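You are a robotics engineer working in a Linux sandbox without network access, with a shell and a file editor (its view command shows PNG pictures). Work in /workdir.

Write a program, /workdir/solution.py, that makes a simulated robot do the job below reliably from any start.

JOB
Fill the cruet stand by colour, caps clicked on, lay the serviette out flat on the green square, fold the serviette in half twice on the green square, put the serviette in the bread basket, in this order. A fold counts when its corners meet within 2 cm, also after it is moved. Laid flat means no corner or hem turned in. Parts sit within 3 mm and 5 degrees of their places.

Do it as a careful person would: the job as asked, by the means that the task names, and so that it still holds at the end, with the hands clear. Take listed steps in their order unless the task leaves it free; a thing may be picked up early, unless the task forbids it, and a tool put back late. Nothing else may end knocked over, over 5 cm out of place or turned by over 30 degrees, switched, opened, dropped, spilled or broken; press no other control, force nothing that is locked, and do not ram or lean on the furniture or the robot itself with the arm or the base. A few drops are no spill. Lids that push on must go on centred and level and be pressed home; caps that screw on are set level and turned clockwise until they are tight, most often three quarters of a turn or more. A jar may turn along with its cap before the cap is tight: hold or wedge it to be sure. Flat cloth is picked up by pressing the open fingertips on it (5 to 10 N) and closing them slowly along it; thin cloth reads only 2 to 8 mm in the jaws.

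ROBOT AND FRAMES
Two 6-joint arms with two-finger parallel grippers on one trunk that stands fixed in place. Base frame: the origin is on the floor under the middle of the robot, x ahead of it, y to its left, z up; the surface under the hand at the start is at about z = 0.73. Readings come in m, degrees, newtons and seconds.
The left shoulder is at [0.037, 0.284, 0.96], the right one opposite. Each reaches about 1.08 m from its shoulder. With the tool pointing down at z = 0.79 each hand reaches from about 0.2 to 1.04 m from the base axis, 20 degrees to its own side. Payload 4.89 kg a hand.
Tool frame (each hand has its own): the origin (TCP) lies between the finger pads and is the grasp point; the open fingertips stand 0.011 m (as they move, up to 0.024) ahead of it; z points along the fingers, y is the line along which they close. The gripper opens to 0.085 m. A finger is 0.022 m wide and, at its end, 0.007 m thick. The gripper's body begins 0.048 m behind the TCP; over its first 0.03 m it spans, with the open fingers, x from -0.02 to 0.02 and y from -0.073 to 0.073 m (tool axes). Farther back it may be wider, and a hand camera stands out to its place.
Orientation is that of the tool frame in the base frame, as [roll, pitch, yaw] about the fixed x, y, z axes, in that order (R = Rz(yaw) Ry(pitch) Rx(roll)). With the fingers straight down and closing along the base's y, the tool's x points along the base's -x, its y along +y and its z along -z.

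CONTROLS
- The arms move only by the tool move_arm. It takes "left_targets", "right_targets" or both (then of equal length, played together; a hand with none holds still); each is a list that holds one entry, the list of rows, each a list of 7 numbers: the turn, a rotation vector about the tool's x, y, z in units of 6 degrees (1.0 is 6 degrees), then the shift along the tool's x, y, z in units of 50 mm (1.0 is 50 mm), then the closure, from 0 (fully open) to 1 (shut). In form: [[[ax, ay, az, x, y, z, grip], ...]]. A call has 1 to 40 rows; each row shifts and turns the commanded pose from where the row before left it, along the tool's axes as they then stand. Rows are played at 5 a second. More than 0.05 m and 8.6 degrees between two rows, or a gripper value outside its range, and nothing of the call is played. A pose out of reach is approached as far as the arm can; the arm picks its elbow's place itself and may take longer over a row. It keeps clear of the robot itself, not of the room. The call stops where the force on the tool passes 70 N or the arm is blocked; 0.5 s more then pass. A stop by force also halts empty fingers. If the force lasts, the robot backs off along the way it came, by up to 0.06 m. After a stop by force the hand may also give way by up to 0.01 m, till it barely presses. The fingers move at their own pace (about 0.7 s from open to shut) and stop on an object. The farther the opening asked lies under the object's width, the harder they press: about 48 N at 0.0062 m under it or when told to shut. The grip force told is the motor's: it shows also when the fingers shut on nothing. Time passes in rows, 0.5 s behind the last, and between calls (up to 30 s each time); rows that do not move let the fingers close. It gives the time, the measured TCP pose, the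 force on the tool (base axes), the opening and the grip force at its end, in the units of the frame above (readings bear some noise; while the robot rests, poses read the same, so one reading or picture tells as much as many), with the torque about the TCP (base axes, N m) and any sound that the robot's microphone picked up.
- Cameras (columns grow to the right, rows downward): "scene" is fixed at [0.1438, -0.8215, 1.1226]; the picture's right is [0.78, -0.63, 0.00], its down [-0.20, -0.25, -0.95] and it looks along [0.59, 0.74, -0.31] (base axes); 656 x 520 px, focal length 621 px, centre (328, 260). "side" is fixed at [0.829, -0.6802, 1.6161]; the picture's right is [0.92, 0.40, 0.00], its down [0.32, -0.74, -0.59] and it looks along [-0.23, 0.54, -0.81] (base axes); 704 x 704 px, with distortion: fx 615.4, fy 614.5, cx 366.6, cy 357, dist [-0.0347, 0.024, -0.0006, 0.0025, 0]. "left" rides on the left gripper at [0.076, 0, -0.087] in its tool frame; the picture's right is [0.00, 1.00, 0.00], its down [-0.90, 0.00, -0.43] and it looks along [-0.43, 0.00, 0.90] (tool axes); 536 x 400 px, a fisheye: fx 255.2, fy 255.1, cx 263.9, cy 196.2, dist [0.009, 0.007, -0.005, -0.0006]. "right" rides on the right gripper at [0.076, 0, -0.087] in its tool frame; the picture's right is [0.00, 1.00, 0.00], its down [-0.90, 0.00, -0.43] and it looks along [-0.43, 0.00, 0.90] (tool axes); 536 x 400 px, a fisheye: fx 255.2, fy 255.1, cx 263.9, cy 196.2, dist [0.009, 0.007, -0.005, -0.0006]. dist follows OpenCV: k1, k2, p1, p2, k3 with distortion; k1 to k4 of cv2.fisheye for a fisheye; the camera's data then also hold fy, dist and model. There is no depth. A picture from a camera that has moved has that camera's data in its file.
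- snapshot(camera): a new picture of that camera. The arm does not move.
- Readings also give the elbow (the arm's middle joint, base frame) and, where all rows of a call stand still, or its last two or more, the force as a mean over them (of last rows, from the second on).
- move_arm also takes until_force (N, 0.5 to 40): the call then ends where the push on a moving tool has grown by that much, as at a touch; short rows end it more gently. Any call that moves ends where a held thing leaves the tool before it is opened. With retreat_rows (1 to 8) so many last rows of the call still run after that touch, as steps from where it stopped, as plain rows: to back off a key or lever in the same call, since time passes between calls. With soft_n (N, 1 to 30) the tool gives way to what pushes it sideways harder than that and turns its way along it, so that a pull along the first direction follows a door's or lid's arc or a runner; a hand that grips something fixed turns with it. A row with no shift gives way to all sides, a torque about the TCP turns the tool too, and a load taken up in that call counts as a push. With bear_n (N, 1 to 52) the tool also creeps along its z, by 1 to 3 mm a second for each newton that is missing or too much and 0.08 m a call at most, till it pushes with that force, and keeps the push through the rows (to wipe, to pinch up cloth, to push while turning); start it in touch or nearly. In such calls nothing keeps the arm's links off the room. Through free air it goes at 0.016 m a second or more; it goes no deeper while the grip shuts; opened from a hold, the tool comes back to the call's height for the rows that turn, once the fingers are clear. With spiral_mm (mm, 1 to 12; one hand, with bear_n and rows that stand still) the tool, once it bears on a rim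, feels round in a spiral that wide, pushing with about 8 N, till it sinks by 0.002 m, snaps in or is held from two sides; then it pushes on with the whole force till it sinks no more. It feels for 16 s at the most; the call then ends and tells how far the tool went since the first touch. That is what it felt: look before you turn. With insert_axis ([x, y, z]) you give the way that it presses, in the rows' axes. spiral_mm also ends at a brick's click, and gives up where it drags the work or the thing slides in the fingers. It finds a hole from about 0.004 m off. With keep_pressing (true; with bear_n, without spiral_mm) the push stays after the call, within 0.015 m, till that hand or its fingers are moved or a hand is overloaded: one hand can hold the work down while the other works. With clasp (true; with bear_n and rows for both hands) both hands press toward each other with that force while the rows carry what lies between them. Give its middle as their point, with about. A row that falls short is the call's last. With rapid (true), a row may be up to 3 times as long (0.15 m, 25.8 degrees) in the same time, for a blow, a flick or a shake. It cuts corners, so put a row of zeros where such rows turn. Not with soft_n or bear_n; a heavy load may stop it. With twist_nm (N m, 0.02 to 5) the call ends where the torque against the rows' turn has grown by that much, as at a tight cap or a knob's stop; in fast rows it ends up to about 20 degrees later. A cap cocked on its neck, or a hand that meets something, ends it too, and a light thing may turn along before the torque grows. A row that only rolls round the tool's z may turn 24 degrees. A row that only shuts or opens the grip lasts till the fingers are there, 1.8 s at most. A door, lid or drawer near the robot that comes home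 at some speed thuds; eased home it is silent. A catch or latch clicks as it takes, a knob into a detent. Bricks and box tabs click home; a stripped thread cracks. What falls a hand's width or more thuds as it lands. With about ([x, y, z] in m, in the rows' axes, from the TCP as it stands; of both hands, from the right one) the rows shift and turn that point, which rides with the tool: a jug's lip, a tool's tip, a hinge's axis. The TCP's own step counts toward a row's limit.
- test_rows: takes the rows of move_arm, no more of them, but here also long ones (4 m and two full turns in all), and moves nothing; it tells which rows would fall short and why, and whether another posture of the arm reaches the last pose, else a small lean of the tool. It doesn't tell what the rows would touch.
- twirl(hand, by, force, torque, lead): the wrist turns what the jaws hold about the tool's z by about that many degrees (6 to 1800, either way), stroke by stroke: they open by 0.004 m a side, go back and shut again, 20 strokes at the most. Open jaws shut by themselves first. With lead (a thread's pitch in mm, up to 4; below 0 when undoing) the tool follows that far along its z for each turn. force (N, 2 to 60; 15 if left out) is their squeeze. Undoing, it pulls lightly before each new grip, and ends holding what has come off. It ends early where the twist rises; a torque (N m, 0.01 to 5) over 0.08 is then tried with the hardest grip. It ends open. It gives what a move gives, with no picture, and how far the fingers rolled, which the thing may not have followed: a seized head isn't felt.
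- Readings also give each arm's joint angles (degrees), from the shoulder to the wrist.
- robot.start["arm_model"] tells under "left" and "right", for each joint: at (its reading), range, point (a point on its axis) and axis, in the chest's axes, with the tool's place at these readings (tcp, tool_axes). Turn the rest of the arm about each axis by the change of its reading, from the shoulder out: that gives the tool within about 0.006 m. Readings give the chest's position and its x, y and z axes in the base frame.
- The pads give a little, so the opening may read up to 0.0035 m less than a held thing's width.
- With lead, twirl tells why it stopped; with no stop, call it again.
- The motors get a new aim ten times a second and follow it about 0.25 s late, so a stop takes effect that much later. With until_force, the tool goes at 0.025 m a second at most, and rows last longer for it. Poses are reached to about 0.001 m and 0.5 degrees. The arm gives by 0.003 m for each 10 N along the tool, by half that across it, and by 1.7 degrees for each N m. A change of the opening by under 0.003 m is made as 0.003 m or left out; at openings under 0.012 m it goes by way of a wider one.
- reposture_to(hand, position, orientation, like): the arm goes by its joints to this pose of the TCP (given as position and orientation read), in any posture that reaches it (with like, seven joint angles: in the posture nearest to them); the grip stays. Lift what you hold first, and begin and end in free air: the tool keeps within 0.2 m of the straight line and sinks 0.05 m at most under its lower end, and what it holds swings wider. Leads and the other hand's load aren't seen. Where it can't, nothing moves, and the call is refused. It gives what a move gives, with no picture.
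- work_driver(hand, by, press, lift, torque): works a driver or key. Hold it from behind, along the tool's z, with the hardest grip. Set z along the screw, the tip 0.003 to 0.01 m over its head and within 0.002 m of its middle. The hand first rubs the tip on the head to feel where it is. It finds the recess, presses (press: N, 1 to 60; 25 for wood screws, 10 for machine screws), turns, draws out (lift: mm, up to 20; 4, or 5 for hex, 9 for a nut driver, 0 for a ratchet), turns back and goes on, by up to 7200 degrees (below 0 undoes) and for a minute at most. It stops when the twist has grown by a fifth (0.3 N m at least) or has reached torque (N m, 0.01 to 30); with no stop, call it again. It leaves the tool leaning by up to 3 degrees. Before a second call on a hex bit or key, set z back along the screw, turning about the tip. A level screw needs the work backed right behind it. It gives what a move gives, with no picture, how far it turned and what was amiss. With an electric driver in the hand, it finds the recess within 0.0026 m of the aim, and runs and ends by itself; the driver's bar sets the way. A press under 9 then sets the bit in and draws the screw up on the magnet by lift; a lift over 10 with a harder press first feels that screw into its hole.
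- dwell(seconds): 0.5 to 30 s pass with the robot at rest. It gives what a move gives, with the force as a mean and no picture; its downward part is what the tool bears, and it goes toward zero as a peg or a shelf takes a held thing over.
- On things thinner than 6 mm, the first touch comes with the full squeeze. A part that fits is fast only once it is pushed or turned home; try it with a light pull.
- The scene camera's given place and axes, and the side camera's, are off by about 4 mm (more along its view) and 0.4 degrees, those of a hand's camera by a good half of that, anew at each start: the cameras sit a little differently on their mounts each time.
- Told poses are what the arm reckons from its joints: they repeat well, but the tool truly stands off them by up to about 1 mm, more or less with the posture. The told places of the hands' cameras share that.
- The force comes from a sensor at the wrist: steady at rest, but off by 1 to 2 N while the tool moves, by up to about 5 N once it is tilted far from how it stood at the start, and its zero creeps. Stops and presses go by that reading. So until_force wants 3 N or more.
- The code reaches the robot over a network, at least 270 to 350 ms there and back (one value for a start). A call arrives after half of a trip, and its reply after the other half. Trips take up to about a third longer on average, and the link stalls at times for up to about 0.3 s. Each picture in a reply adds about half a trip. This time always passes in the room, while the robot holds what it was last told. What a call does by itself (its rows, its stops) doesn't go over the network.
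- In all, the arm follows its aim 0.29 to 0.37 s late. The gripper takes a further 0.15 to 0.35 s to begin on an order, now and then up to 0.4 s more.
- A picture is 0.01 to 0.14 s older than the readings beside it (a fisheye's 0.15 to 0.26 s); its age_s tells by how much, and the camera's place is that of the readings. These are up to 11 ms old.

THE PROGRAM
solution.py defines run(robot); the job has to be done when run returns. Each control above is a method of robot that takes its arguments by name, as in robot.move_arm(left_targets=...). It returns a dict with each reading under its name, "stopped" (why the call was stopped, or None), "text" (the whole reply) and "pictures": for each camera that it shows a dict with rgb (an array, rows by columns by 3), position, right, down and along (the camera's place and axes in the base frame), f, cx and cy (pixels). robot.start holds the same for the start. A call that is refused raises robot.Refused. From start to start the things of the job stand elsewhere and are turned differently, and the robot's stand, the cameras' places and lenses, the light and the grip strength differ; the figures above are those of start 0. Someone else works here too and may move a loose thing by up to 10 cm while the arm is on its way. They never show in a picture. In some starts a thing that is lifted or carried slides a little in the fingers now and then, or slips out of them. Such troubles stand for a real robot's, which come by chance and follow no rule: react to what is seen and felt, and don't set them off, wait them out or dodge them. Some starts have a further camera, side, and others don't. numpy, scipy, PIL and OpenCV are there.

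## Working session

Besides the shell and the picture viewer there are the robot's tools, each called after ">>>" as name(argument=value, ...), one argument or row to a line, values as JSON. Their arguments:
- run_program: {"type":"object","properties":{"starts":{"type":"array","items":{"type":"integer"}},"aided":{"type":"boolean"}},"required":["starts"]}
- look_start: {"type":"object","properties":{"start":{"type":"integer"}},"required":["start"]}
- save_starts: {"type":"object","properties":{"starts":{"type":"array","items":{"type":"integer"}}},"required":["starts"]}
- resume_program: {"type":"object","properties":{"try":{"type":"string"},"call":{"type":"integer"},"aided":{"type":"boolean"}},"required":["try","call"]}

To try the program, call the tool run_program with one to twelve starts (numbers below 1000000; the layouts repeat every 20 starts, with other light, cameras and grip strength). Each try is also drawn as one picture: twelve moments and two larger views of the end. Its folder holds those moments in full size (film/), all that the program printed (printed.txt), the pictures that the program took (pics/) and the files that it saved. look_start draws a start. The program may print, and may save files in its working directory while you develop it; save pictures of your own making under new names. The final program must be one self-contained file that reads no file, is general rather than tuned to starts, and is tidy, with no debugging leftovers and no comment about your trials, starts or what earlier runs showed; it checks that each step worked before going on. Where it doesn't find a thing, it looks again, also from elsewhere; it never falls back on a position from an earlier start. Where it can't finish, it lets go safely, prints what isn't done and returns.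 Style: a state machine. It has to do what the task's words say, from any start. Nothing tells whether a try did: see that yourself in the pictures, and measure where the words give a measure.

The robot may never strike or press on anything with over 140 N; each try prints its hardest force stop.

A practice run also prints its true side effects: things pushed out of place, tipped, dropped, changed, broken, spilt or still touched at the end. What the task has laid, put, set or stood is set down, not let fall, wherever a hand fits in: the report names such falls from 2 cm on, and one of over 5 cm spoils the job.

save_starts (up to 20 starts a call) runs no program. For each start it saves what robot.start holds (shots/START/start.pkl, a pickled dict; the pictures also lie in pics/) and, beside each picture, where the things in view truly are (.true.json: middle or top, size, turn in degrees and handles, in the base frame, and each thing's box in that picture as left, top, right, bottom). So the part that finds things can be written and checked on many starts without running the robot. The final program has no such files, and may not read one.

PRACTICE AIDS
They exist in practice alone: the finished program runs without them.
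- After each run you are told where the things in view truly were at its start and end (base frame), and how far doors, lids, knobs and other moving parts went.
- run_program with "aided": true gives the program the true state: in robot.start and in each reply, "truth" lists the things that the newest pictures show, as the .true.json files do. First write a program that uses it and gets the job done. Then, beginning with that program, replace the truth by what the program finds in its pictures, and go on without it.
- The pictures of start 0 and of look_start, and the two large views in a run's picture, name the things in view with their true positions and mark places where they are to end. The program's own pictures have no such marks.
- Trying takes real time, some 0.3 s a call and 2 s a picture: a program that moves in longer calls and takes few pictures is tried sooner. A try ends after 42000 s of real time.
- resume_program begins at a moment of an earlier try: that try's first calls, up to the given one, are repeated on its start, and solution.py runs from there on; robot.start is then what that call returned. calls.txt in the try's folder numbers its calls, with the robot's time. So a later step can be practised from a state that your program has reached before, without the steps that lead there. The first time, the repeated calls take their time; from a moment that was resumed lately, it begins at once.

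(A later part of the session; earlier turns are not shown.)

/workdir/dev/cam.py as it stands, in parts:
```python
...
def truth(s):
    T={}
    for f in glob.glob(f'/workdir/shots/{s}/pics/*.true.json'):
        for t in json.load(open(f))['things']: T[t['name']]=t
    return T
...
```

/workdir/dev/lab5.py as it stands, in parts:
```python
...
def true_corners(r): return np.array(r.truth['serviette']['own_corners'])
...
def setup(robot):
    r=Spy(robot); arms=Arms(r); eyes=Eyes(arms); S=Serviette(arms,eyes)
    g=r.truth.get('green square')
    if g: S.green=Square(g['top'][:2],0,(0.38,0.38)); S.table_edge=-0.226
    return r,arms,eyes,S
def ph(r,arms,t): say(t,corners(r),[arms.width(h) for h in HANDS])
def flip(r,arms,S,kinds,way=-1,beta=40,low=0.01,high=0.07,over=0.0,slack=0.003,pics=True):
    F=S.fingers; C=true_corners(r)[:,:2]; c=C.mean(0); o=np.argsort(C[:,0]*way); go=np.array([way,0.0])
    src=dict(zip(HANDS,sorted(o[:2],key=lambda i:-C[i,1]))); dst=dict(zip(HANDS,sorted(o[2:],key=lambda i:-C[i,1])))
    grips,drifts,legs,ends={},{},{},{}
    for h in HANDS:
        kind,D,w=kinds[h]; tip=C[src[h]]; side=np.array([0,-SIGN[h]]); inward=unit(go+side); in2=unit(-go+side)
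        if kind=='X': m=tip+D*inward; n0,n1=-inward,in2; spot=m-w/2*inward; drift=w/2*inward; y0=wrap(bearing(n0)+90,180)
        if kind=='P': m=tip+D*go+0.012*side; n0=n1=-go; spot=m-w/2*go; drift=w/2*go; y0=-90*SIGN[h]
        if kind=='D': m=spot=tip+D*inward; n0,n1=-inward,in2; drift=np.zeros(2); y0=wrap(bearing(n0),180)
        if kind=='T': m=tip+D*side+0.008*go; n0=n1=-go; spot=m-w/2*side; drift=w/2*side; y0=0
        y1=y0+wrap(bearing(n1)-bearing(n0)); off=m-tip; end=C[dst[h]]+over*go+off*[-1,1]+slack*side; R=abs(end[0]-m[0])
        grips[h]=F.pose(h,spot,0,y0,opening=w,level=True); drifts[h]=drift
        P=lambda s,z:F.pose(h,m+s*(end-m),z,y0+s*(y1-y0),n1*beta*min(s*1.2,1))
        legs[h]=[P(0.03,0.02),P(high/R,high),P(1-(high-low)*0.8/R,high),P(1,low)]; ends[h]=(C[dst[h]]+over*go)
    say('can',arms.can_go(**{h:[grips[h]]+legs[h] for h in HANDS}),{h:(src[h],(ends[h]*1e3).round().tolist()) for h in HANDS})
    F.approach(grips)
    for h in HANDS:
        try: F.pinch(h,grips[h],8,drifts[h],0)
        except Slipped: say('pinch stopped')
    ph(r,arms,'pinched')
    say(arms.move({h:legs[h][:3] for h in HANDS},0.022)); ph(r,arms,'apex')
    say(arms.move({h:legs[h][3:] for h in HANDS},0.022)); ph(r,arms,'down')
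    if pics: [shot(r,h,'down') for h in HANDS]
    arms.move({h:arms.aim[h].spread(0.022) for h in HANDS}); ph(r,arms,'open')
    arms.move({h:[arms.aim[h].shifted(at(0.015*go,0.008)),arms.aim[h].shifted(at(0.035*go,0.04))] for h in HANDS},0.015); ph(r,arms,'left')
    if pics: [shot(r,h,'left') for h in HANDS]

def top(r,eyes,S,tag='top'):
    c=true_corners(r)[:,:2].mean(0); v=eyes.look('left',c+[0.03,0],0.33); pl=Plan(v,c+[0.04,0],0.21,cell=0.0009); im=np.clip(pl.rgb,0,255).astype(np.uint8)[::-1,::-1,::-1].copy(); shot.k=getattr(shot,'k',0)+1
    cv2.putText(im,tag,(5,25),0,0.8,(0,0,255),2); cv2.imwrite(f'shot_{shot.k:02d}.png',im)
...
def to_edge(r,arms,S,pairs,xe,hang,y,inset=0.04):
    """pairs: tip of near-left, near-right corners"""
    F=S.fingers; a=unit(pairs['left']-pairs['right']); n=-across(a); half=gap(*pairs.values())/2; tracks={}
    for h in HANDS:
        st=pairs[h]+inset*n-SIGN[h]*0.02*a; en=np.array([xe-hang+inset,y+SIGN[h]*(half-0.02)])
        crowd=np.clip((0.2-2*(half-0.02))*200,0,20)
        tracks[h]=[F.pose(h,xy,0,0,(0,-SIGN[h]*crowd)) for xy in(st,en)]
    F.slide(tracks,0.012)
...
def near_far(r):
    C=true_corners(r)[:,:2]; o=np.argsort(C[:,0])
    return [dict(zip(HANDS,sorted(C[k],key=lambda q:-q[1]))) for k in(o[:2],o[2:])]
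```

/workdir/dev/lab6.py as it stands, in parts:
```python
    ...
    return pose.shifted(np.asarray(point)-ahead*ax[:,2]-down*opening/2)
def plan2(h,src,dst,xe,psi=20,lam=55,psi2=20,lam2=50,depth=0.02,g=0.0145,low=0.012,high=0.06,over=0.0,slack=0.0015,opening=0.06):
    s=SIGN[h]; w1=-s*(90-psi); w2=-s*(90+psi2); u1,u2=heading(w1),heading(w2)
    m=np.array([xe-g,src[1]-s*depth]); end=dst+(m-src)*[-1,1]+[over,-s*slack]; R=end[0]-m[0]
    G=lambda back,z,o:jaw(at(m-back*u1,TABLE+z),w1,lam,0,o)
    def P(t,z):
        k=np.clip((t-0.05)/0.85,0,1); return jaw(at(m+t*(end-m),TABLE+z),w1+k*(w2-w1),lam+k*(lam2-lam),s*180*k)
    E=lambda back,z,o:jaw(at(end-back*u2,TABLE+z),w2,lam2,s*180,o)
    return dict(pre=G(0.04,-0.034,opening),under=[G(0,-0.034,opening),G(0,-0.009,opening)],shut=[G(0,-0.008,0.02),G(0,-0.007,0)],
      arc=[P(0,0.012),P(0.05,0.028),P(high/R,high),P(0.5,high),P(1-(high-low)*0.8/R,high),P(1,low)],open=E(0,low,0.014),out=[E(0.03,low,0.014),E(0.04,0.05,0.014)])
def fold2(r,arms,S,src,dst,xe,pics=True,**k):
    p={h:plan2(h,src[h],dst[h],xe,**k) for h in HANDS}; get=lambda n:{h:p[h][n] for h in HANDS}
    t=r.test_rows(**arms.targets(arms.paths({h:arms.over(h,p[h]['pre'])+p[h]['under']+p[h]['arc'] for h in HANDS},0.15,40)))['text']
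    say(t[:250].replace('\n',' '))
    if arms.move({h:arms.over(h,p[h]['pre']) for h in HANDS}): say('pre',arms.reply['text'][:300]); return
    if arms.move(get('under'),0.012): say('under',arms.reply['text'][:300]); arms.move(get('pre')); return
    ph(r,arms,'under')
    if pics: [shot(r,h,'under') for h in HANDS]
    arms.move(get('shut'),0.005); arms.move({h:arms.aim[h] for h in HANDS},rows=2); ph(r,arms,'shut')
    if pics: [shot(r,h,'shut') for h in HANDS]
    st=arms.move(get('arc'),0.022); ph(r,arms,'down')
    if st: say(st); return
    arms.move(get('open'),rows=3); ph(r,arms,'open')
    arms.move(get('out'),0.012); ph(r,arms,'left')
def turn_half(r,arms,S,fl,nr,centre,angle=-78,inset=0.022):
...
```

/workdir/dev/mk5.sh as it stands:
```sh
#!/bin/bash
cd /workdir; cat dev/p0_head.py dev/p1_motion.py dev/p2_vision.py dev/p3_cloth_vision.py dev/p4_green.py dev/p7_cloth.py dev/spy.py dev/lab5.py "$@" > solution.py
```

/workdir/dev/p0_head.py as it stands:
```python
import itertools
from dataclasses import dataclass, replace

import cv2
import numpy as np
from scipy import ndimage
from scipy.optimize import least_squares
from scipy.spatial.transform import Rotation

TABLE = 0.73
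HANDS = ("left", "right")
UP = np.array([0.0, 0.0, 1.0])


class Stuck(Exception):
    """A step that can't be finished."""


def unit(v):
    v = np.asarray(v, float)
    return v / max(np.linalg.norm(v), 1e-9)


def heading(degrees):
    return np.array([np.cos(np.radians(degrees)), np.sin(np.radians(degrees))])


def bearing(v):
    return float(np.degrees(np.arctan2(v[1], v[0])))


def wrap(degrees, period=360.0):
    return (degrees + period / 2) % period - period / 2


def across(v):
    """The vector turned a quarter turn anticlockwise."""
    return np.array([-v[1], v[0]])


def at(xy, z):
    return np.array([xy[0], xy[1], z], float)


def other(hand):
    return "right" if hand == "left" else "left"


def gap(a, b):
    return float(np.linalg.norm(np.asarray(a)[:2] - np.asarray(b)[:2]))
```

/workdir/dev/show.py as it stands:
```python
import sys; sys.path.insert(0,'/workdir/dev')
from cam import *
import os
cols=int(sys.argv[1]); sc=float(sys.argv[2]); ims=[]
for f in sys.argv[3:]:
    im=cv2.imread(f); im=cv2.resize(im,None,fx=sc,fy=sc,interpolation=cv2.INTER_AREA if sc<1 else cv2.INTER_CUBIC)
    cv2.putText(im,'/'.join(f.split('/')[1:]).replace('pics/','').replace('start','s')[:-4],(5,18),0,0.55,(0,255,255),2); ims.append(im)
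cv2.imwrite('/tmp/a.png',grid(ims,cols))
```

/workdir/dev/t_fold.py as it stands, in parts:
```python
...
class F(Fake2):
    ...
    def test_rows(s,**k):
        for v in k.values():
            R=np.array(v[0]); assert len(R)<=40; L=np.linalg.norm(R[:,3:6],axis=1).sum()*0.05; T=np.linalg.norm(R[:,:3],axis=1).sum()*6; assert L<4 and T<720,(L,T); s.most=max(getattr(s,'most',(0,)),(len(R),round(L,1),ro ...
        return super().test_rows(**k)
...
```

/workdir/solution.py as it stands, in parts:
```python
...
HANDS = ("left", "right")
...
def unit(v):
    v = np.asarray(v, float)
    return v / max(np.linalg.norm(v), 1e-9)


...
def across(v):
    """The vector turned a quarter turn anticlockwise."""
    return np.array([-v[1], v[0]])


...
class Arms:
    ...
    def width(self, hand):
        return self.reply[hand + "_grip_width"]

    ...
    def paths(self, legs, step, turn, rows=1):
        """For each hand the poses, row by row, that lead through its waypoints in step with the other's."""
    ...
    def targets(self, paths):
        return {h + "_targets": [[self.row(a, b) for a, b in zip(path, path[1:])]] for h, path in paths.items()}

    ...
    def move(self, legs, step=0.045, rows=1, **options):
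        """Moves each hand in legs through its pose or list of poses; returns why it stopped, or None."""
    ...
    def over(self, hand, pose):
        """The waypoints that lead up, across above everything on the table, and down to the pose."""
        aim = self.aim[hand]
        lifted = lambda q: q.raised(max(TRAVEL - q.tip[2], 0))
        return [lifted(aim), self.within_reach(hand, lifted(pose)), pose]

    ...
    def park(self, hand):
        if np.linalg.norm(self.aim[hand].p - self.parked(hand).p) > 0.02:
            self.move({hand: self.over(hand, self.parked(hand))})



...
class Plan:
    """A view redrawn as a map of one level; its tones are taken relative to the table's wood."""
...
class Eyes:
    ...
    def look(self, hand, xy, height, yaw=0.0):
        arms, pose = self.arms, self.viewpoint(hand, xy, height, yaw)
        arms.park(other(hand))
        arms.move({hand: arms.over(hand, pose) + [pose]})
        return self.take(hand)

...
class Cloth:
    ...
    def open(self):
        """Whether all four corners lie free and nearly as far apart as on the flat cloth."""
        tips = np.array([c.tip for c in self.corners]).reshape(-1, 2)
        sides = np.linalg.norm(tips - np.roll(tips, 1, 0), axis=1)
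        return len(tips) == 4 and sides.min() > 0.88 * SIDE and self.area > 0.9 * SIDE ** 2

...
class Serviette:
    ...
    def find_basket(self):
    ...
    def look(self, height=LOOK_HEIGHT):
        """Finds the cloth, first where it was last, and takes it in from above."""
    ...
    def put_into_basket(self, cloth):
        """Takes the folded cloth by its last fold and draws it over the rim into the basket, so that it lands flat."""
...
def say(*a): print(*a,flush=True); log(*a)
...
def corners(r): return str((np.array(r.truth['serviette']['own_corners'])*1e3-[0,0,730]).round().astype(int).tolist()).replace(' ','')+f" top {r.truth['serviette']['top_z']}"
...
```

>>> resume_program(
  try="017_start28",
  call=36,
  aided=true,
)

```text
start 28: the program ran to its end; ended at 134 s after 22 calls; force stops 0; side effects: none; picture: runs/022_start28/film.png
truly, at the start (base frame, m): cruet stand middle [0.601, -0.344, 0.742], turned -89.0 degrees; oil cruet middle [0.52, -0.473, 0.78], turned -5.0 degrees; vinegar cruet middle [0.448, -0.131, 0.78], turned -106.0 degrees; salt cruet middle [0.507, -0.303, 0.757], turned -130.0 degrees; pepper cruet middle [0.511, -0.383, 0.757], turned -70.0 degrees; oil cap middle [0.446, -0.274, 0.739], turned -153.0 degrees; vinegar cap middle [0.456, -0.394, 0.739], turned 27.0 degrees; salt cap middle [0.45, -0.468, 0.739], turned 65.0 degrees; pepper cap middle [0.462, -0.213, 0.739], turned 8.0 degrees; serviette middle [0.583, -0.019, 0.747], its own corners [[0.57, 0.045, 0.731], [0.509, -0.019, 0.731], [0.59, -0.156, 0.731], [0.668, 0.002, 0.731]], 30% lying open; green square top [0.6, 0.3, 0.73], turned -90.0 degrees; basket top [0.753, -0.37, 0.734], turned -90.0 degrees; bread basket middle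 [0.753, -0.37, 0.75], turned -90.0 degrees; teal t-shirt middle [0.982, 0.022, 0.752], its own corners (two of the hem, then the upper outer ends) [[1.024, 0.002, 0.731], [0.989, 0.036, 0.752], [1.066, -0.045, 0.733], [1.014, 0.096, 0.731]], the middle of its top edge [0.882, -0.056, 0.734], 24% lying open
truly, at the end (base frame, m): cruet stand middle [0.601, -0.344, 0.742], turned -89.0 degrees; oil cruet middle [0.52, -0.473, 0.78], turned -5.0 degrees; vinegar cruet middle [0.448, -0.131, 0.78], turned -106.0 degrees; salt cruet middle [0.507, -0.303, 0.757], turned -130.0 degrees; pepper cruet middle [0.511, -0.383, 0.757], turned -70.0 degrees; oil cap middle [0.446, -0.274, 0.739], turned -153.0 degrees; vinegar cap middle [0.456, -0.394, 0.739], turned 27.0 degrees; salt cap middle [0.45, -0.468, 0.739], turned 65.0 degrees; pepper cap middle [0.462, -0.213, 0.739], turned 8.0 degrees; serviette middle [0.578, 0.297, 0.732], its own corners [[0.652, 0.444, 0.731], [0.655, 0.15, 0.732], [0.649, 0.158, 0.731], [0.634, 0.446, 0.731]], 51% lying open; green square top [0.6, 0.3, 0.73], turned -90.0 degrees; basket top [0.753, -0.37, 0.734], turned -90.0 degrees; peg middle [1.045, 0.345, 0.738], turned 5.0 degrees; peg middle [1.04, 0.4, 0.738], turned -6.0 degrees; bread basket middle [0.753, -0.37, 0.75], turned -90.0 degrees; teal t-shirt middle [0.982, 0.022, 0.752], its own corners (two of the hem, then the upper outer ends) [[1.024, 0.002, 0.731], [0.989, 0.036, 0.752], [1.066, -0.045, 0.733], [1.014, 0.096, 0.731]], the middle of its top edge [0.882, -0.056, 0.734], 24% lying open
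start [[448,453,1],[449,163,1],[742,160,1],[741,452,1]] top 0.736 [0.0853, 0.0399]
at edge [[357,444,-11],[353,156,-7],[647,153,1],[644,444,1]] top 0.735 [0.0, 0.0]
every row is in reach
under [[357,444,4],[352,157,6],[647,153,1],[644,444,1]] top 0.741 [0.0601, 0.0609]
shut [[351,444,9],[351,156,11],[640,158,1],[634,448,1]] top 0.745 [0.0017, 0.0017]
down [[639,442,27],[647,153,30],[649,158,1],[634,447,1]] top 0.76 [0.0017, 0.0017]
open [[644,436,30],[649,158,29],[649,158,1],[634,446,1]] top 0.76 [0.0145, 0.0145]
left [[652,444,1],[655,150,2],[649,158,1],[634,446,1]] top 0.745 [0.0145, 0.0145]
end [[652,444,1],[655,150,2],[649,158,1],[634,446,1]] top 0.745 [0.0848, 0.0403]
```

```bash
cd /workdir; cut -c1-260 runs/022_start28/log.txt | tail -26; python3 dev/show.py 3 1.0 runs/022_start28/shot_0*.png
```

```text
#5 t86 c93.2 mv {'bear_n': 6}  L[0.4877, 0.4333, 0.755] F[0.9, 0.3, 1.6] w0.0 R[0.4895, 0.1833, 0.7542] F[-0.6, 0.9, 6.5] w0.0
#6 t127 c96.0 mv {'bear_n': 6}  L[0.3909, 0.4243, 0.7547] F[1.4, 0.2, 5.3] w0.0 R[0.3914, 0.176, 0.7543] F[2.0, 0.4, 5.7] w0.0
#7 t143 c97.3 mv   L[0.3899, 0.4243, 0.7937] F[0.0, 0.2, 0.1] w0.0 R[0.3897, 0.1751, 0.7909] F[0.2, 1.0, -0.6] w0.0
at edge [[357,444,-11],[353,156,-7],[647,153,1],[644,444,1]] top 0.735 [0.0, 0.0]
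#8 t144 c97.3 test_rows   every row is in reach
every row is in reach
#9 t170 c104.5 mv   L[0.3421, 0.4592, 0.7311] F[1.3, 1.7, 0.0] w0.0601 R[0.3423, 0.141, 0.7308] F[1.2, -0.6, -1.2] w0.0609
#10 t186 c106.9 mv   L[0.3567, 0.4216, 0.7554] F[1.3, 1.7, 0.0] w0.0601 R[0.3567, 0.1778, 0.7562] F[1.1, -0.9, -1.6] w0.0609
under [[357,444,4],[352,157,6],[647,153,1],[644,444,1]] top 0.741 [0.0601, 0.0609]
#11 t190 c106.9 snapshot {'camera': 'left'} 
#12 t197 c106.9 snapshot {'camera': 'right'} 
#13 t225 c110.1 mv   L[0.3478, 0.4415, 0.7379] F[-0.8, -1.6, 3.9] w0.0017 R[0.3471, 0.1589, 0.7394] F[-1.9, 2.8, 4.0] w0.0017
#14 t241 c111.4 mv   L[0.3478, 0.4414, 0.7378] F[-0.5, -1.7, 3.9] w0.0017 R[0.3471, 0.1588, 0.7394] F[-2.3, 2.8, 4.1] w0.0017
shut [[351,444,9],[351,156,11],[640,158,1],[634,448,1]] top 0.745 [0.0017, 0.0017]
#15 t247 c111.4 snapshot {'camera': 'left'} 
#16 t254 c111.4 snapshot {'camera': 'right'} 
#17 t341 c118.0 mv   L[0.6444, 0.4399, 0.7565] F[1.1, -2.7, -0.9] w0.0017 R[0.6505, 0.1572, 0.7576] F[0.4, 3.5, -1.2] w0.0017
down [[639,442,27],[647,153,30],[649,158,1],[634,447,1]] top 0.76 [0.0017, 0.0017]
#18 t365 c120.2 mv   L[0.6431, 0.4368, 0.7629] F[0.8, 1.4, -0.6] w0.0145 R[0.6497, 0.1603, 0.7629] F[0.8, -0.9, -1.1] w0.0145
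open [[644,436,30],[649,158,29],[649,158,1],[634,446,1]] top 0.76 [0.0145, 0.0145]
#19 t384 c122.5 mv   L[0.6577, 0.4733, 0.8007] F[1.4, 0.8, -1.1] w0.0145 R[0.6631, 0.1238, 0.8006] F[0.6, -0.7, -1.3] w0.0145
left [[652,444,1],[655,150,2],[649,158,1],[634,446,1]] top 0.745 [0.0145, 0.0145]
#20 t399 c126.9 mv   R[0.4782, -0.3797, 1.0585] F[0.1, 0.6, -0.1] w0.0403
#21 t425 c133.0 mv   L[0.7425, 0.2994, 0.9638] F[-0.2, 0.5, 0.3] w0.0848
#22 t427 c133.0 snapshot {'camera': 'left'} 
end [[652,444,1],[655,150,2],[649,158,1],[634,446,1]] top 0.745 [0.0848, 0.0403]
```

View /tmp/a.png

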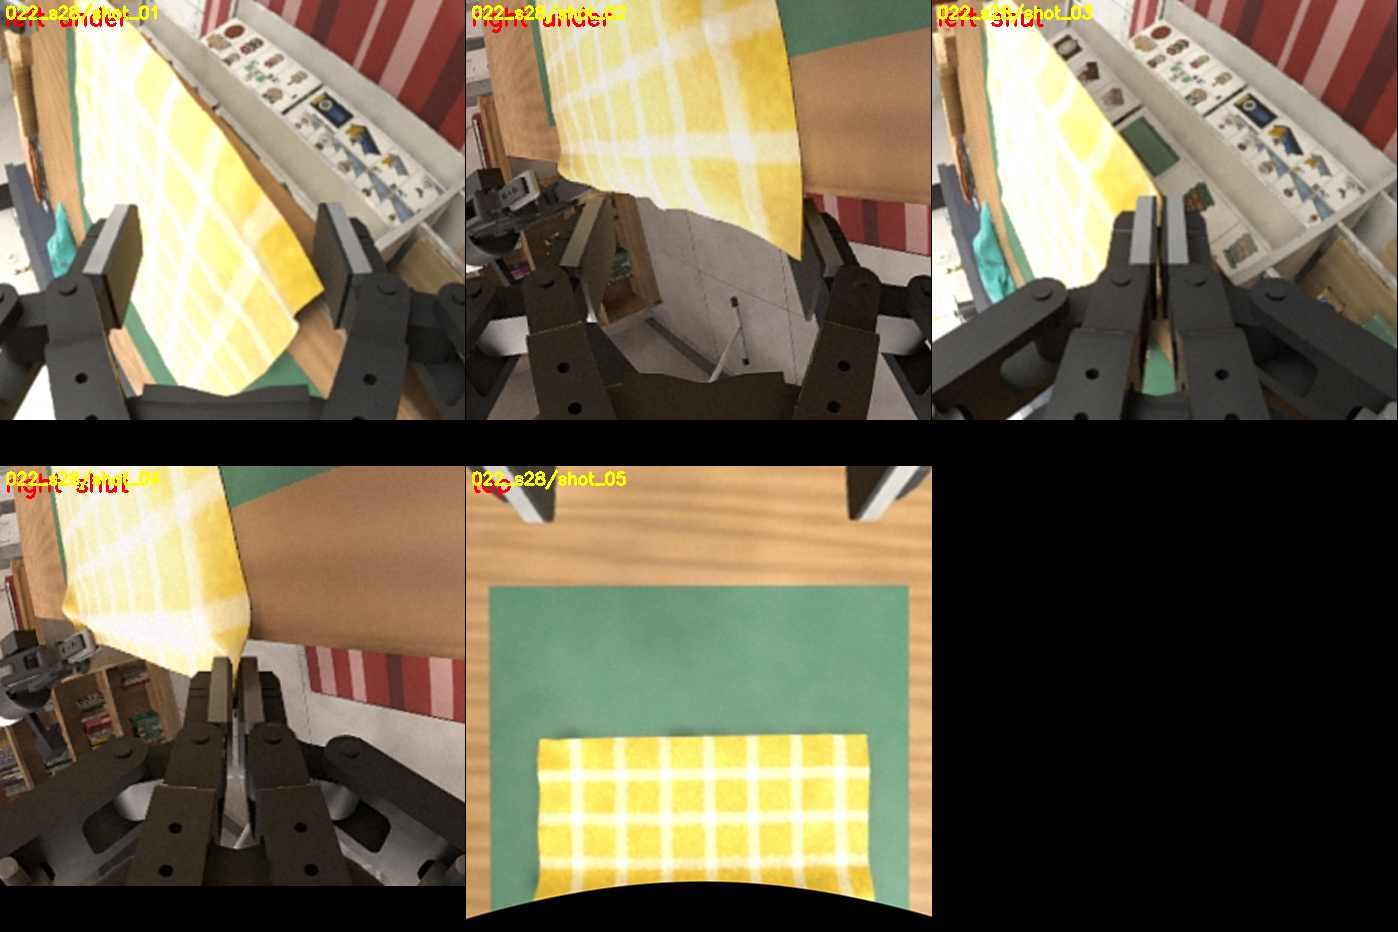

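```bash
cd /workdir; python3 - <<'EOF'
s=open('dev/lab6.py').read()
s=s.replace("G(0,-0.009,opening)],shut=[G(0,-0.008,0.02),G(0,-0.007,0)]","G(0,-0.014,opening)],shut=[G(-0.001,-0.013,0.02),G(-0.002,-0.012,0)]")
s=s.replace("arc=[P(0,0.012)","arc=[G(-0.003,0.012,0)")
s=s.replace("slack=0.0015","slack=0.003")
open('dev/lab6.py','w').write(s)
EOF
cat > dev/e12.py <<'EOF'
def run(robot):
    r,arms,eyes,S=setup(robot); ph(r,arms,'start'); xe=0.37; gy=S.green.centre[1]
    to_edge(r,arms,S,near_far(r)[0],xe,0.02,gy); ph(r,arms,'at edge')
    src,dst=near_far(r)
    for h in HANDS: src[h]=np.array([dst[h][0]-0.2935,src[h][1]])
    fold2(r,arms,S,src,dst,xe,pics=False,over=-0.011); say(r.truth['serviette'])
    C=true_corners(r)[:,:2]; fl=C[C[:,1]>gy].mean(0); fr=C[C[:,1]<gy].mean(0); nr=fr-[0.147,0]
    turn_half(r,arms,S,fl,nr,np.array([0.56,gy]),-75); ph(r,arms,'turned'); say(r.truth['serviette'])
    top(r,eyes,S)
    C=true_corners(r)[:,:2]; o=np.argsort(C[:,0]); n=C[o[:2]].mean(0); f=C[o[2:]].mean(0); a=across(unit(f-n))
    to_edge(r,arms,S,{'left':n+0.147*a,'right':n},xe,0.02,gy); ph(r,arms,'at edge'); say(r.truth['serviette'])
    top(r,eyes,S)
    C=true_corners(r)[:,:2]; o=np.argsort(C[:,0]); n=C[o[:2]].mean(0); f=C[o[2:]].mean(0); u=unit(f-n); a=across(u); n=f-0.2935*u
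    fold2(r,arms,S,{'left':n+0.146*a,'right':n},{'left':f+0.146*a,'right':f},xe,over=-0.011)
    top(r,eyes,S); ph(r,arms,'end')
EOF
sed -i 's/v=eyes.look(.left.,c+\[0.03,0\],0.33); pl=Plan(v,c+\[0.04,0\],0.21/c=np.array(r.truth["serviette"]["centre"][:2]); v=eyes.look("left",c,0.36); pl=Plan(v,c,0.21/' dev/lab5.py; grep -n "def top" -A1 dev/lab5.py | cut -c1-250
dev/mk5.sh dev/lab6.py dev/e12.py; python3 -m py_compile solution.py
```

```text
45:def top(r,eyes,S,tag='top'):
46-    c=true_corners(r)[:,:2].mean(0); c=np.array(r.truth["serviette"]["centre"][:2]); v=eyes.look("left",c,0.36); pl=Plan(v,c,0.21,cell=0.0009); im=np.clip(pl.rgb,0,255).astype(np.uint8)[::-1,::-1,::-1].copy(); shot.k=getattr(shot,'k',0)+1
```

>>> resume_program(
  try="017_start28",
  call=36,
  aided=true,
)

```text
start 28: the program ran to its end; ended at 181 s after 38 calls; force stops 0; side effects: none; picture: runs/023_start28/film.png
truly, at the start (base frame, m): cruet stand middle [0.601, -0.344, 0.742], turned -89.0 degrees; oil cruet middle [0.52, -0.473, 0.78], turned -5.0 degrees; vinegar cruet middle [0.448, -0.131, 0.78], turned -106.0 degrees; salt cruet middle [0.507, -0.303, 0.757], turned -130.0 degrees; pepper cruet middle [0.511, -0.383, 0.757], turned -70.0 degrees; oil cap middle [0.446, -0.274, 0.739], turned -153.0 degrees; vinegar cap middle [0.456, -0.394, 0.739], turned 27.0 degrees; salt cap middle [0.45, -0.468, 0.739], turned 65.0 degrees; pepper cap middle [0.462, -0.213, 0.739], turned 8.0 degrees; serviette middle [0.583, -0.019, 0.747], its own corners [[0.57, 0.045, 0.731], [0.509, -0.019, 0.731], [0.59, -0.156, 0.731], [0.668, 0.002, 0.731]], 30% lying open; green square top [0.6, 0.3, 0.73], turned -90.0 degrees; basket top [0.753, -0.37,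 0.734], turned -90.0 degrees; bread basket middle [0.753, -0.37, 0.75], turned -90.0 degrees; teal t-shirt middle [0.982, 0.022, 0.752], its own corners (two of the hem, then the upper outer ends) [[1.024, 0.002, 0.731], [0.989, 0.036, 0.752], [1.066, -0.045, 0.733], [1.014, 0.096, 0.731]], the middle of its top edge [0.882, -0.056, 0.734], 24% lying open
truly, at the end (base frame, m): cruet stand middle [0.601, -0.344, 0.742], turned -89.0 degrees; oil cruet middle [0.52, -0.473, 0.78], turned -5.0 degrees; vinegar cruet middle [0.448, -0.131, 0.78], turned -106.0 degrees; salt cruet middle [0.507, -0.303, 0.757], turned -130.0 degrees; pepper cruet middle [0.511, -0.383, 0.757], turned -70.0 degrees; oil cap middle [0.446, -0.274, 0.739], turned -153.0 degrees; vinegar cap middle [0.456, -0.394, 0.739], turned 27.0 degrees; salt cap middle [0.45, -0.468, 0.739], turned 65.0 degrees; pepper cap middle [0.462, -0.213, 0.739], turned 8.0 degrees; serviette middle [0.495, 0.302, 0.731], its own corners [[0.641, 0.225, 0.731], [0.348, 0.223, 0.723], [0.36, 0.226, 0.727], [0.649, 0.253, 0.731]], 51% lying open; green square top [0.6, 0.3, 0.73], turned -90.0 degrees; basket top [0.753, -0.37, 0.734], turned -90.0 degrees; bread basket middle [0.753, -0.37, 0.75], turned -90.0 degrees
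start [[448,453,1],[449,163,1],[742,160,1],[741,452,1]] top 0.736 [0.0853, 0.0399]
at edge [[357,444,-11],[353,156,-7],[647,153,1],[644,444,1]] top 0.735 [0.0, 0.0]
every row is in reach
under [[357,444,0],[352,156,1],[647,153,1],[644,444,1]] top 0.739 [0.0601, 0.0609]
shut [[360,447,4],[345,160,7],[632,162,1],[617,452,1]] top 0.749 [0.0017, 0.0017]
down [[622,445,29],[642,158,30],[638,163,1],[617,452,1]] top 0.76 [0.0017, 0.0017]
open [[633,437,31],[639,159,29],[638,164,2],[616,451,1]] top 0.761 [0.0145, 0.0141]
left [[642,445,1],[644,151,1],[639,164,1],[617,451,1]] top 0.746 [0.0145, 0.0141]
{'name': 'serviette', 'centre': [0.566, 0.299, 0.732], 'corners': [[0.644, 0.151, 0.731], [0.642, 0.445, 0.731], [0.487, 0.445, 0.733], [0.497, 0.149, 0.74]], 'top_z': 0.746, 'own_corners': [[0.642, 0.445, 0.731], [0.644, 0.151, 0.731], [0.639, 0.164, 0.731], [0.617, 0.451, 0.731]], 'lies_open': 0.51}
every row is in reach
turned [[720,258,1],[436,182,1],[447,189,1],[720,285,1]] top 0.745 [0.0, 0.0]
{'name': 'serviette', 'centre': [0.559, 0.296, 0.732], 'corners': [[0.72, 0.258, 0.731], [0.678, 0.411, 0.732], [0.395, 0.323, 0.741], [0.436, 0.182, 0.731]], 'top_z': 0.745, 'own_corners': [[0.72, 0.258, 0.731], [0.436, 0.182, 0.731], [0.447, 0.189, 0.731], [0.72, 0.285, 0.731]], 'lies_open': 0.53}
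at edge [[641,225,1],[348,223,-7],[360,226,-3],[649,253,1]] top 0.745 [0.0, 0.0]
{'name': 'serviette', 'centre': [0.495, 0.302, 0.731], 'corners': [[0.641, 0.225, 0.731], [0.639, 0.383, 0.733], [0.352, 0.368, 0.715], [0.348, 0.223, 0.723]], 'top_z': 0.745, 'own_corners': [[0.641, 0.225, 0.731], [0.348, 0.223, 0.723], [0.36, 0.226, 0.727], [0.649, 0.253, 0.731]], 'lies_open': 0.51}
left hand would fall short: row 6, 7, 8, 9, 10, 11, 12, 13 (row 6: the arm would meet the robot's body; short by 0.007 m and 2.0 degrees; another posture of the arm reaches the last pose)
pre clock: 172.1
left_position: [0.3499, 0.3823, 0.9236]
left_orientation: [-126.9, 0.4, -160.0]
left_ft_force: [1.7, 2.0, -0.1]
left_wrist_torque: [-0.18, 0.12, -0.33]
left_grip_width: 0.0619
left_grip_force: 0.0
left_joint angles: [-63.2, -24.4, 0.0, 147.0, 80.4, 54.1, -57.7]
left_elbow: [-0.0129, 0.2
end [[641,225,1],[348,223,-7],[360,226,-3],[649,253,1]] top 0.745 [0.0853, 0.0397]
```

```bash
cd /workdir; python3 dev/show.py 3 1.0 runs/023_start28/shot_0*.png; cat > dev/e13.py <<'EOF'
def run(robot):
    r,arms,eyes,S=setup(robot); [arms.park(h) for h in HANDS]
    def ok(h,legs):
        t=robot.test_rows(**arms.targets(arms.paths({h:legs},0.15,40)))['text']
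        return '.' if 'fall short' not in t else ('B' if 'body' in t else 'x')
    for xe in(0.37,0.42,0.47):
      for psi,lam in((20,55),(12,55),(6,55),(20,45),(12,45),(6,45),(12,65),(30,40)):
        row=''
        for y in np.arange(0.22,0.56,0.03):
            p=plan2('left',np.array([xe-0.02,y]),np.array([xe+0.274,y]),xe,psi=psi,lam=lam)
            row+=ok('left',arms.over('left',p['pre'])+p['under']+p['arc'][:4])
        say('left',xe,psi,lam,row)
    for xe in(0.37,0.47):
      for psi2,lam2 in((20,50),(0,50),(10,50)):
        row=''
        for y in np.arange(0.0,0.42,0.03):
            p=plan2('right',np.array([xe-0.02,y]),np.array([xe+0.274,y]),xe,psi2=psi2,lam2=lam2)
            row+=ok('right',arms.over('right',p['pre'])+p['under']+p['arc']+p['out'])
        say('right',xe,psi2,lam2,row)
EOF
dev/mk5.sh dev/lab6.py dev/e13.py; python3 -m py_compile solution.py
```

```text
(no output)
```

>>> run_program(
  starts=[28],
  aided=true,
)

```text
start 28: the program ran to its end; ended at 108 s after 374 calls; force stops 0; side effects: none; picture: runs/024_start28/film.png
truly, at the start (base frame, m): cruet stand middle [0.601, -0.344, 0.742], turned -89.0 degrees; oil cruet middle [0.52, -0.473, 0.78], turned -5.0 degrees; vinegar cruet middle [0.448, -0.131, 0.78], turned -106.0 degrees; salt cruet middle [0.507, -0.303, 0.757], turned -130.0 degrees; pepper cruet middle [0.511, -0.383, 0.757], turned -70.0 degrees; oil cap middle [0.446, -0.274, 0.739], turned -153.0 degrees; vinegar cap middle [0.456, -0.394, 0.739], turned 27.0 degrees; salt cap middle [0.45, -0.468, 0.739], turned 65.0 degrees; pepper cap middle [0.462, -0.213, 0.739], turned 8.0 degrees; serviette middle [0.583, -0.019, 0.747], its own corners [[0.57, 0.045, 0.731],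 [0.509, -0.019, 0.731], [0.59, -0.156, 0.731], [0.668, 0.002, 0.731]], 30% lying open; green square top [0.6, 0.3, 0.73], turned -90.0 degrees; basket top [0.753, -0.37, 0.734], turned -90.0 degrees; bread basket middle [0.753, -0.37, 0.75], turned -90.0 degrees; teal t-shirt middle [0.982, 0.022, 0.752], its own corners (two of the hem, then the upper outer ends) [[1.024, 0.002, 0.731], [0.989, 0.036, 0.752], [1.066, -0.045, 0.733], [1.014, 0.096, 0.731]], the middle of its top edge [0.882, -0.056, 0.734], 24% lying open
truly, at the end (base frame, m): cruet stand middle [0.601, -0.344, 0.742], turned -89.0 degrees; oil cruet middle [0.52, -0.473, 0.78], turned -5.0 degrees; vinegar cruet middle [0.448, -0.131, 0.78], turned -106.0 degrees; salt cruet middle [0.507, -0.303, 0.757], turned -130.0 degrees; pepper cruet middle [0.511, -0.383, 0.757], turned -70.0 degrees; oil cap middle [0.446, -0.274, 0.739], turned -153.0 degrees; vinegar cap middle [0.456, -0.394, 0.739], turned 27.0 degrees; salt cap middle [0.45, -0.468, 0.739], turned 65.0 degrees; pepper cap middle [0.462, -0.213, 0.739], turned 8.0 degrees; serviette middle [0.583, -0.019, 0.747], its own corners [[0.57, 0.045, 0.731], [0.509, -0.019, 0.731], [0.59, -0.156, 0.731], [0.668, 0.002, 0.731]], 30% lying open; green square top [0.6, 0.3, 0.73], turned -90.0 degrees; basket top [0.753, -0.37, 0.734], turned -90.0 degrees; bread basket middle [0.753, -0.37, 0.75], turned -90.0 degrees
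left 0.37 20 55 BBBBBB......
left 0.37 12 55 BBBB........
left 0.37 6 55 B...........
left 0.37 20 45 BBBBBBB.....
left 0.37 12 45 BBBBB.......
left 0.37 6 45 BB..........
left 0.37 12 65 BBBB........
left 0.37 30 40 BBBBBBBBB...
left 0.42 20 55 BBB.........
left 0.42 12 55 ............
left 0.42 6 55 ............
left 0.42 20 45 BBB.........
left 0.42 12 45 ............
left 0.42 6 45 ............
left 0.42 12 65 ............
left 0.42 30 40 BBBBBB......
left 0.47 20 55 ............
left 0.47 12 55 ............
left 0.47 6 55 ............
left 0.47 20 45 ............
left 0.47 12 45 ............
left 0.47 6 45 ............
left 0.47 12 65 ............
left 0.47 30 40 ............
right 0.37 20 50 BBB...........
right 0.37 0 50 BBB...........
right 0.37 10 50 BBB...........
right 0.47 20 50 ..........xxxx
right 0.47 0 50 .............x
right 0.47 10 50 ............xx
```

View /tmp/a.png

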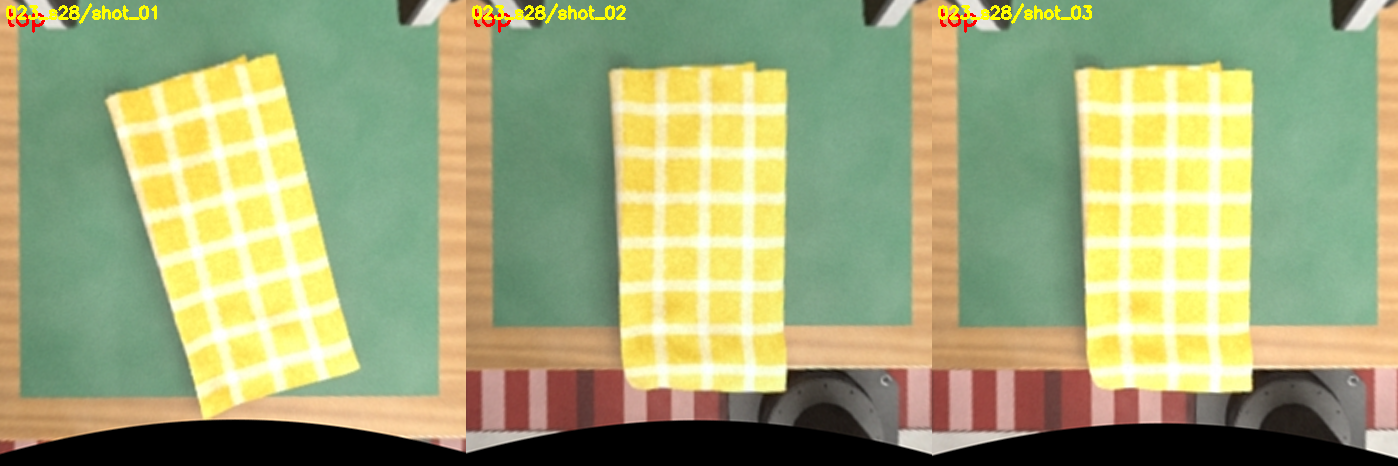

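```bash
cd /workdir; python3 - <<'EOF'
s=open('dev/lab6.py').read()
s=s.replace("G(0,-0.014,opening)],shut=[G(-0.001,-0.013,0.02),G(-0.002,-0.012,0)]","G(0,-0.004,opening)],half=[G(-0.002,0.0,0.014)],shut=[G(-0.003,0.001,0)]")
s=s.replace("psi=20,lam=55","psi=12,lam=52").replace("g=0.0145","g=0.016").replace("psi2=20","psi2=15")
s=s.replace("    arms.move(get('shut'),0.005);","    arms.move(get('half'),0.004); ph(r,arms,'half'); arms.move(get('shut'),0.005,rows=2);")
s=s.replace("    st=arms.move(get('arc'),0.022)","    arms.move({h:p[h]['arc'][:2] for h in HANDS},0.015); ph(r,arms,'up'); st=arms.move({h:p[h]['arc'][2:] for h in HANDS},0.022)")
open('dev/lab6.py','w').write(s)
s=open('dev/e12.py').read()
s=s.replace("to_edge(r,arms,S,near_far(r)[0],xe,0.02,gy)","to_edge(r,arms,S,near_far(r)[0],xe,0.024,gy)").replace("xe,0.02,gy); ph","xe,0.02,gy+0.01); ph").replace("over=-0.011","over=-0.008")
open('dev/e12.py','w').write(s)
EOF
dev/mk5.sh dev/lab6.py dev/e12.py; python3 -m py_compile solution.py
```

```text
(no output)
```

>>> resume_program(
  try="017_start28",
  call=36,
  aided=true,
)

```text
start 28: the program ran to its end; ended at 208 s after 51 calls; force stops 0; side effects: none; picture: runs/025_start28/film.png
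truly, at the start (base frame, m): cruet stand middle [0.601, -0.344, 0.742], turned -89.0 degrees; oil cruet middle [0.52, -0.473, 0.78], turned -5.0 degrees; vinegar cruet middle [0.448, -0.131, 0.78], turned -106.0 degrees; salt cruet middle [0.507, -0.303, 0.757], turned -130.0 degrees; pepper cruet middle [0.511, -0.383, 0.757], turned -70.0 degrees; oil cap middle [0.446, -0.274, 0.739], turned -153.0 degrees; vinegar cap middle [0.456, -0.394, 0.739], turned 27.0 degrees; salt cap middle [0.45, -0.468, 0.739], turned 65.0 degrees; pepper cap middle [0.462, -0.213, 0.739], turned 8.0 degrees; serviette middle [0.583, -0.019, 0.747], its own corners [[0.57, 0.045, 0.731], [0.509, -0.019, 0.731], [0.59, -0.156, 0.731], [0.668, 0.002, 0.731]], 30% lying open; green square top [0.6, 0.3, 0.73], turned -90.0 degrees; basket top [0.753, -0.37, 0.734], turned -90.0 degrees; bread basket middle [0.753, -0.37, 0.75], turned -90.0 degrees; teal t-shirt middle [0.982, 0.022, 0.752], its own corners (two of the hem, then the upper outer ends) [[1.024, 0.002, 0.731], [0.989, 0.036, 0.752], [1.066, -0.045, 0.733], [1.014, 0.096, 0.731]], the middle of its top edge [0.882, -0.056, 0.734], 24% lying open
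truly, at the end (base frame, m): cruet stand middle [0.601, -0.344, 0.742], turned -89.0 degrees; oil cruet middle [0.52, -0.473, 0.78], turned -5.0 degrees; vinegar cruet middle [0.448, -0.131, 0.78], turned -106.0 degrees; salt cruet middle [0.507, -0.303, 0.757], turned -130.0 degrees; pepper cruet middle [0.511, -0.383, 0.757], turned -70.0 degrees; oil cap middle [0.446, -0.274, 0.739], turned -153.0 degrees; vinegar cap middle [0.456, -0.394, 0.739], turned 27.0 degrees; salt cap middle [0.45, -0.468, 0.739], turned 65.0 degrees; pepper cap middle [0.462, -0.213, 0.739], turned 8.0 degrees; serviette middle [0.58, 0.311, 0.734], its own corners [[0.655, 0.244, 0.731], [0.64, 0.244, 0.736], [0.642, 0.242, 0.738], [0.648, 0.24, 0.731]], 25% lying open; green square top [0.6, 0.3, 0.73], turned -90.0 degrees; basket top [0.753, -0.37, 0.734], turned -90.0 degrees; bread basket middle [0.753, -0.37, 0.75], turned -90.0 degrees
52,1]] top 0.736 [0.0853, 0.0399]
at edge [[356,444,-15],[350,157,-12],[642,153,1],[640,444,1]] top 0.735 [0.0, 0.0]
every row is in reach
under [[349,442,11],[347,160,12],[642,153,1],[640,444,1]] top 0.742 [0.0601, 0.0609]
half [[350,440,16],[350,160,17],[642,153,1],[640,444,1]] top 0.747 [0.0141, 0.0137]
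shut [[350,439,18],[349,161,17],[642,153,1],[640,444,1]] top 0.748 [0.0017, 0.0017]
up [[363,442,43],[363,157,44],[642,153,1],[640,444,1]] top 0.774 [0.0017, 0.0017]
down [[630,440,27],[635,157,29],[645,154,1],[640,444,1]] top 0.759 [0.0017, 0.0017]
open [[628,435,33],[635,160,30],[645,154,2],[640,444,1]] top 0.763 [0.0145, 0.0141]
left [[637,446,6],[640,153,4],[645,154,1],[641,443,1]] top 0.74 [0.0145, 0.0141]
{'name': 'serviette', 'centre': [0.57, 0.298, 0.731], 'corners': [[0.645, 0.154, 0.731], [0.641, 0.443, 0.731], [0.496, 0.445, 0.732], [0.499, 0.149, 0.731]], 'top_z': 0.74, 'own_corners': [[0.637, 0.446, 0.736], [0.64, 0.153, 0.734], [0.645, 0.154, 0.731], [0.641, 0.443, 0.731]], 'lies_open': 0.49}
every row is in reach
turned [[724,272,2],[440,191,3],[443,187,1],[723,267,1]] top 0.739 [0.0, 0.0]
{'name': 'serviette', 'centre': [0.562, 0.297, 0.731], 'corners': [[0.723, 0.267, 0.731], [0.684, 0.409, 0.732], [0.397, 0.328, 0.731], [0.443, 0.187, 0.731]], 'top_z': 0.739, 'own_corners': [[0.724, 0.272, 0.732], [0.44, 0.191, 0.733], [0.443, 0.187, 0.731], [0.723, 0.267, 0.731]], 'lies_open': 0.51}
at edge [[645,246,3],[352,238,-2],[355,232,-6],[642,241,1]] top 0.739 [0.0, 0.0]
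{'name': 'serviette', 'centre': [0.496, 0.311, 0.731], 'corners': [[0.642, 0.241, 0.731], [0.641, 0.388, 0.732], [0.348, 0.376, 0.718], [0.355, 0.232, 0.724]], 'top_z': 0.739, 'own_corners': [[0.645, 0.246, 0.733], [0.352, 0.238, 0.728], [0.355, 0.232, 0.724], [0.642, 0.241, 0.731]], 'lies_open': 0.49}
every row is in reach
under [[645,246,3],[352,240,11],[354,235,13],[642,241,1]] top 0.745 [0.0605, 0.0609]
half [[645,246,3],[354,241,17],[355,237,18],[642,241,1]] top 0.748 [0.0137, 0.0141]
shut [[644,246,2],[353,242,18],[355,238,19],[642,242,1]] top 0.749 [0.0021, 0.0021]
up [[644,246,3],[366,240,41],[368,238,42],[642,242,1]] top 0.772 [0.0021, 0.0021]
down [[655,243,2],[633,249,25],[636,248,26],[648,240,1]] top 0.756 [0.0021, 0.0021]
open [[655,244,1],[636,250,23],[639,249,27],[648,240,1]] top 0.757 [0.0141, 0.0141]
left [[655,244,1],[640,244,6],[642,242,8],[648,240,1]] top 0.752 [0.0141, 0.0141]
end [[655,244,1],[640,244,6],[642,242,8],[648,240,1]] top 0.752 [0.0848, 0.0407]
```

```bash
cd /workdir; python3 dev/show.py 4 0.8 runs/025_start28/shot_0*.png; cut -c1-100 runs/025_start28/calls.txt | tail -32
```

```text
56 135.0 s move_arm
57 136.4 s move_arm
58 141.3 s move_arm
59 144.4 s move_arm
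60 144.7 s snapshot
61 149.7 s move_arm
62 151.0 s move_arm
63 152.8 s move_arm
64 154.5 s move_arm
65 156.2 s move_arm
66 158.8 s move_arm
67 160.1 s move_arm
68 165.6 s move_arm
69 168.5 s move_arm
70 168.8 s snapshot
71 169.2 s test_rows
72 174.8 s move_arm
73 177.1 s move_arm
74 177.4 s snapshot
75 177.8 s snapshot
76 180.1 s move_arm
77 182.2 s move_arm
78 183.5 s move_arm
79 183.8 s snapshot
80 184.2 s snapshot
81 185.9 s move_arm
82 191.4 s move_arm
83 193.7 s move_arm
84 196.0 s move_arm
85 201.4 s move_arm
86 207.8 s move_arm
87 208.1 s snapshot
```

View /tmp/a.png

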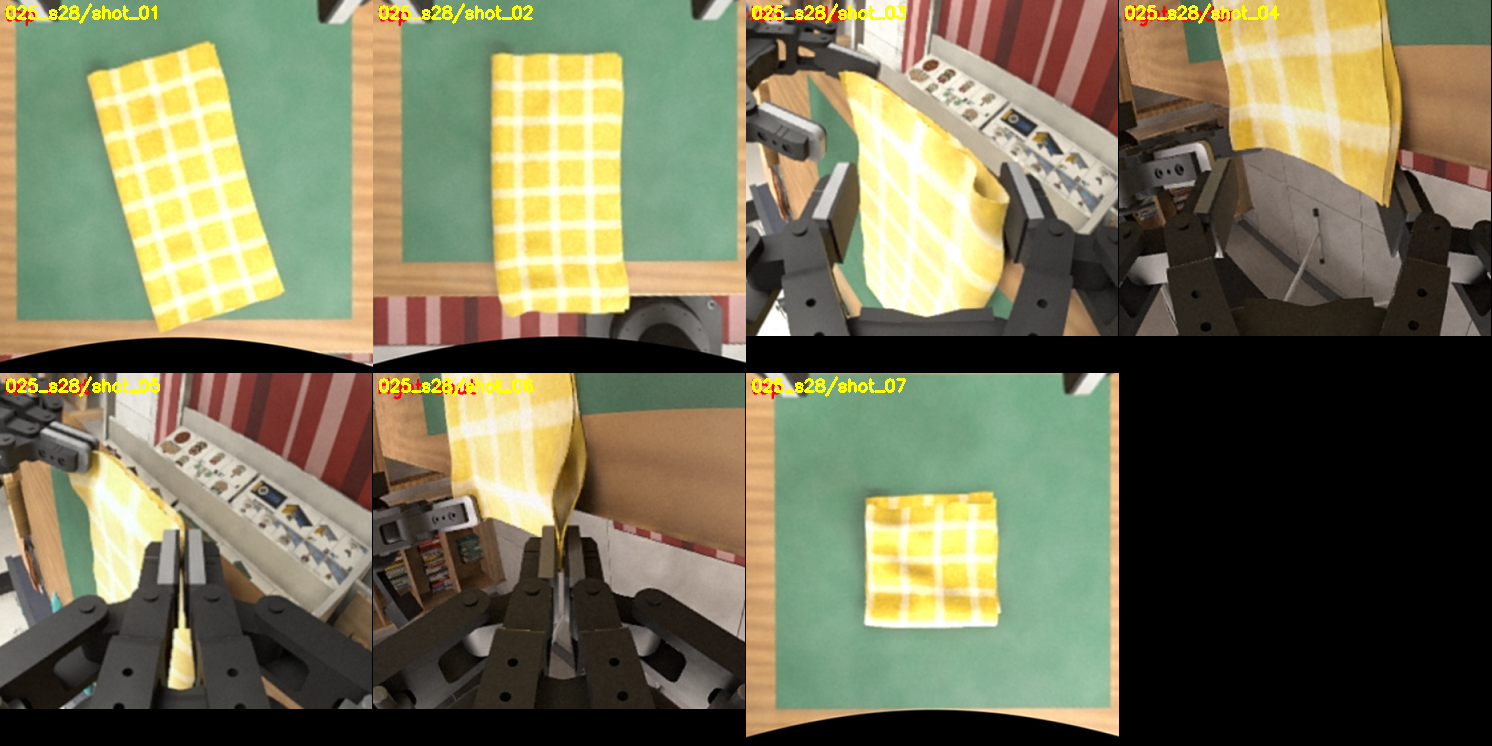

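```bash
cd /workdir; cat >> dev/lab6.py <<'EOF'
def spreadof(r):
    C=true_corners(r); return round(1e3*max(np.linalg.norm(a-b) for a in C for b in C),1)
def trace(r,arms):
    mv=arms.move
    def f(*a,**k):
        out=mv(*a,**k); say('  ',corners(r),spreadof(r),arms.width('right')); return out
    arms.move=f
EOF
cat > dev/e14.py <<'EOF'
def run(robot):
    r,arms,eyes,S=setup(robot); ph(r,arms,'start'); xe=0.37; gy=S.green.centre[1]
    C=true_corners(r)[:,:2]; o=np.argsort(C[:,0]); n=C[o[:2]].mean(0); f=C[o[2:]].mean(0); u=unit(f-n); a=across(u); n=f-0.2935*u
    fold2(r,arms,S,{'left':n+0.146*a,'right':n},{'left':f+0.146*a,'right':f},xe,pics=False,over=0.001,high=0.072)
    S.where=np.array(r.truth['serviette']['centre'][:2]); S.find_basket(); cloth=S.look(0.36)
    top(r,eyes,S); say('spread',spreadof(r)); trace(r,arms)
    try: S.put_into_basket(cloth)
    except Slipped: say('slipped')
    c=S.basket.centre; v=eyes.look('right',c,0.3); pl=Plan(v,c,0.21,cell=0.0009); cv2.imwrite('shot_09.png',np.clip(pl.rgb,0,255).astype(np.uint8)[::-1,::-1,::-1])
EOF
dev/mk5.sh dev/lab6.py dev/e14.py; python3 -m py_compile solution.py
```

```text
(no output)
```

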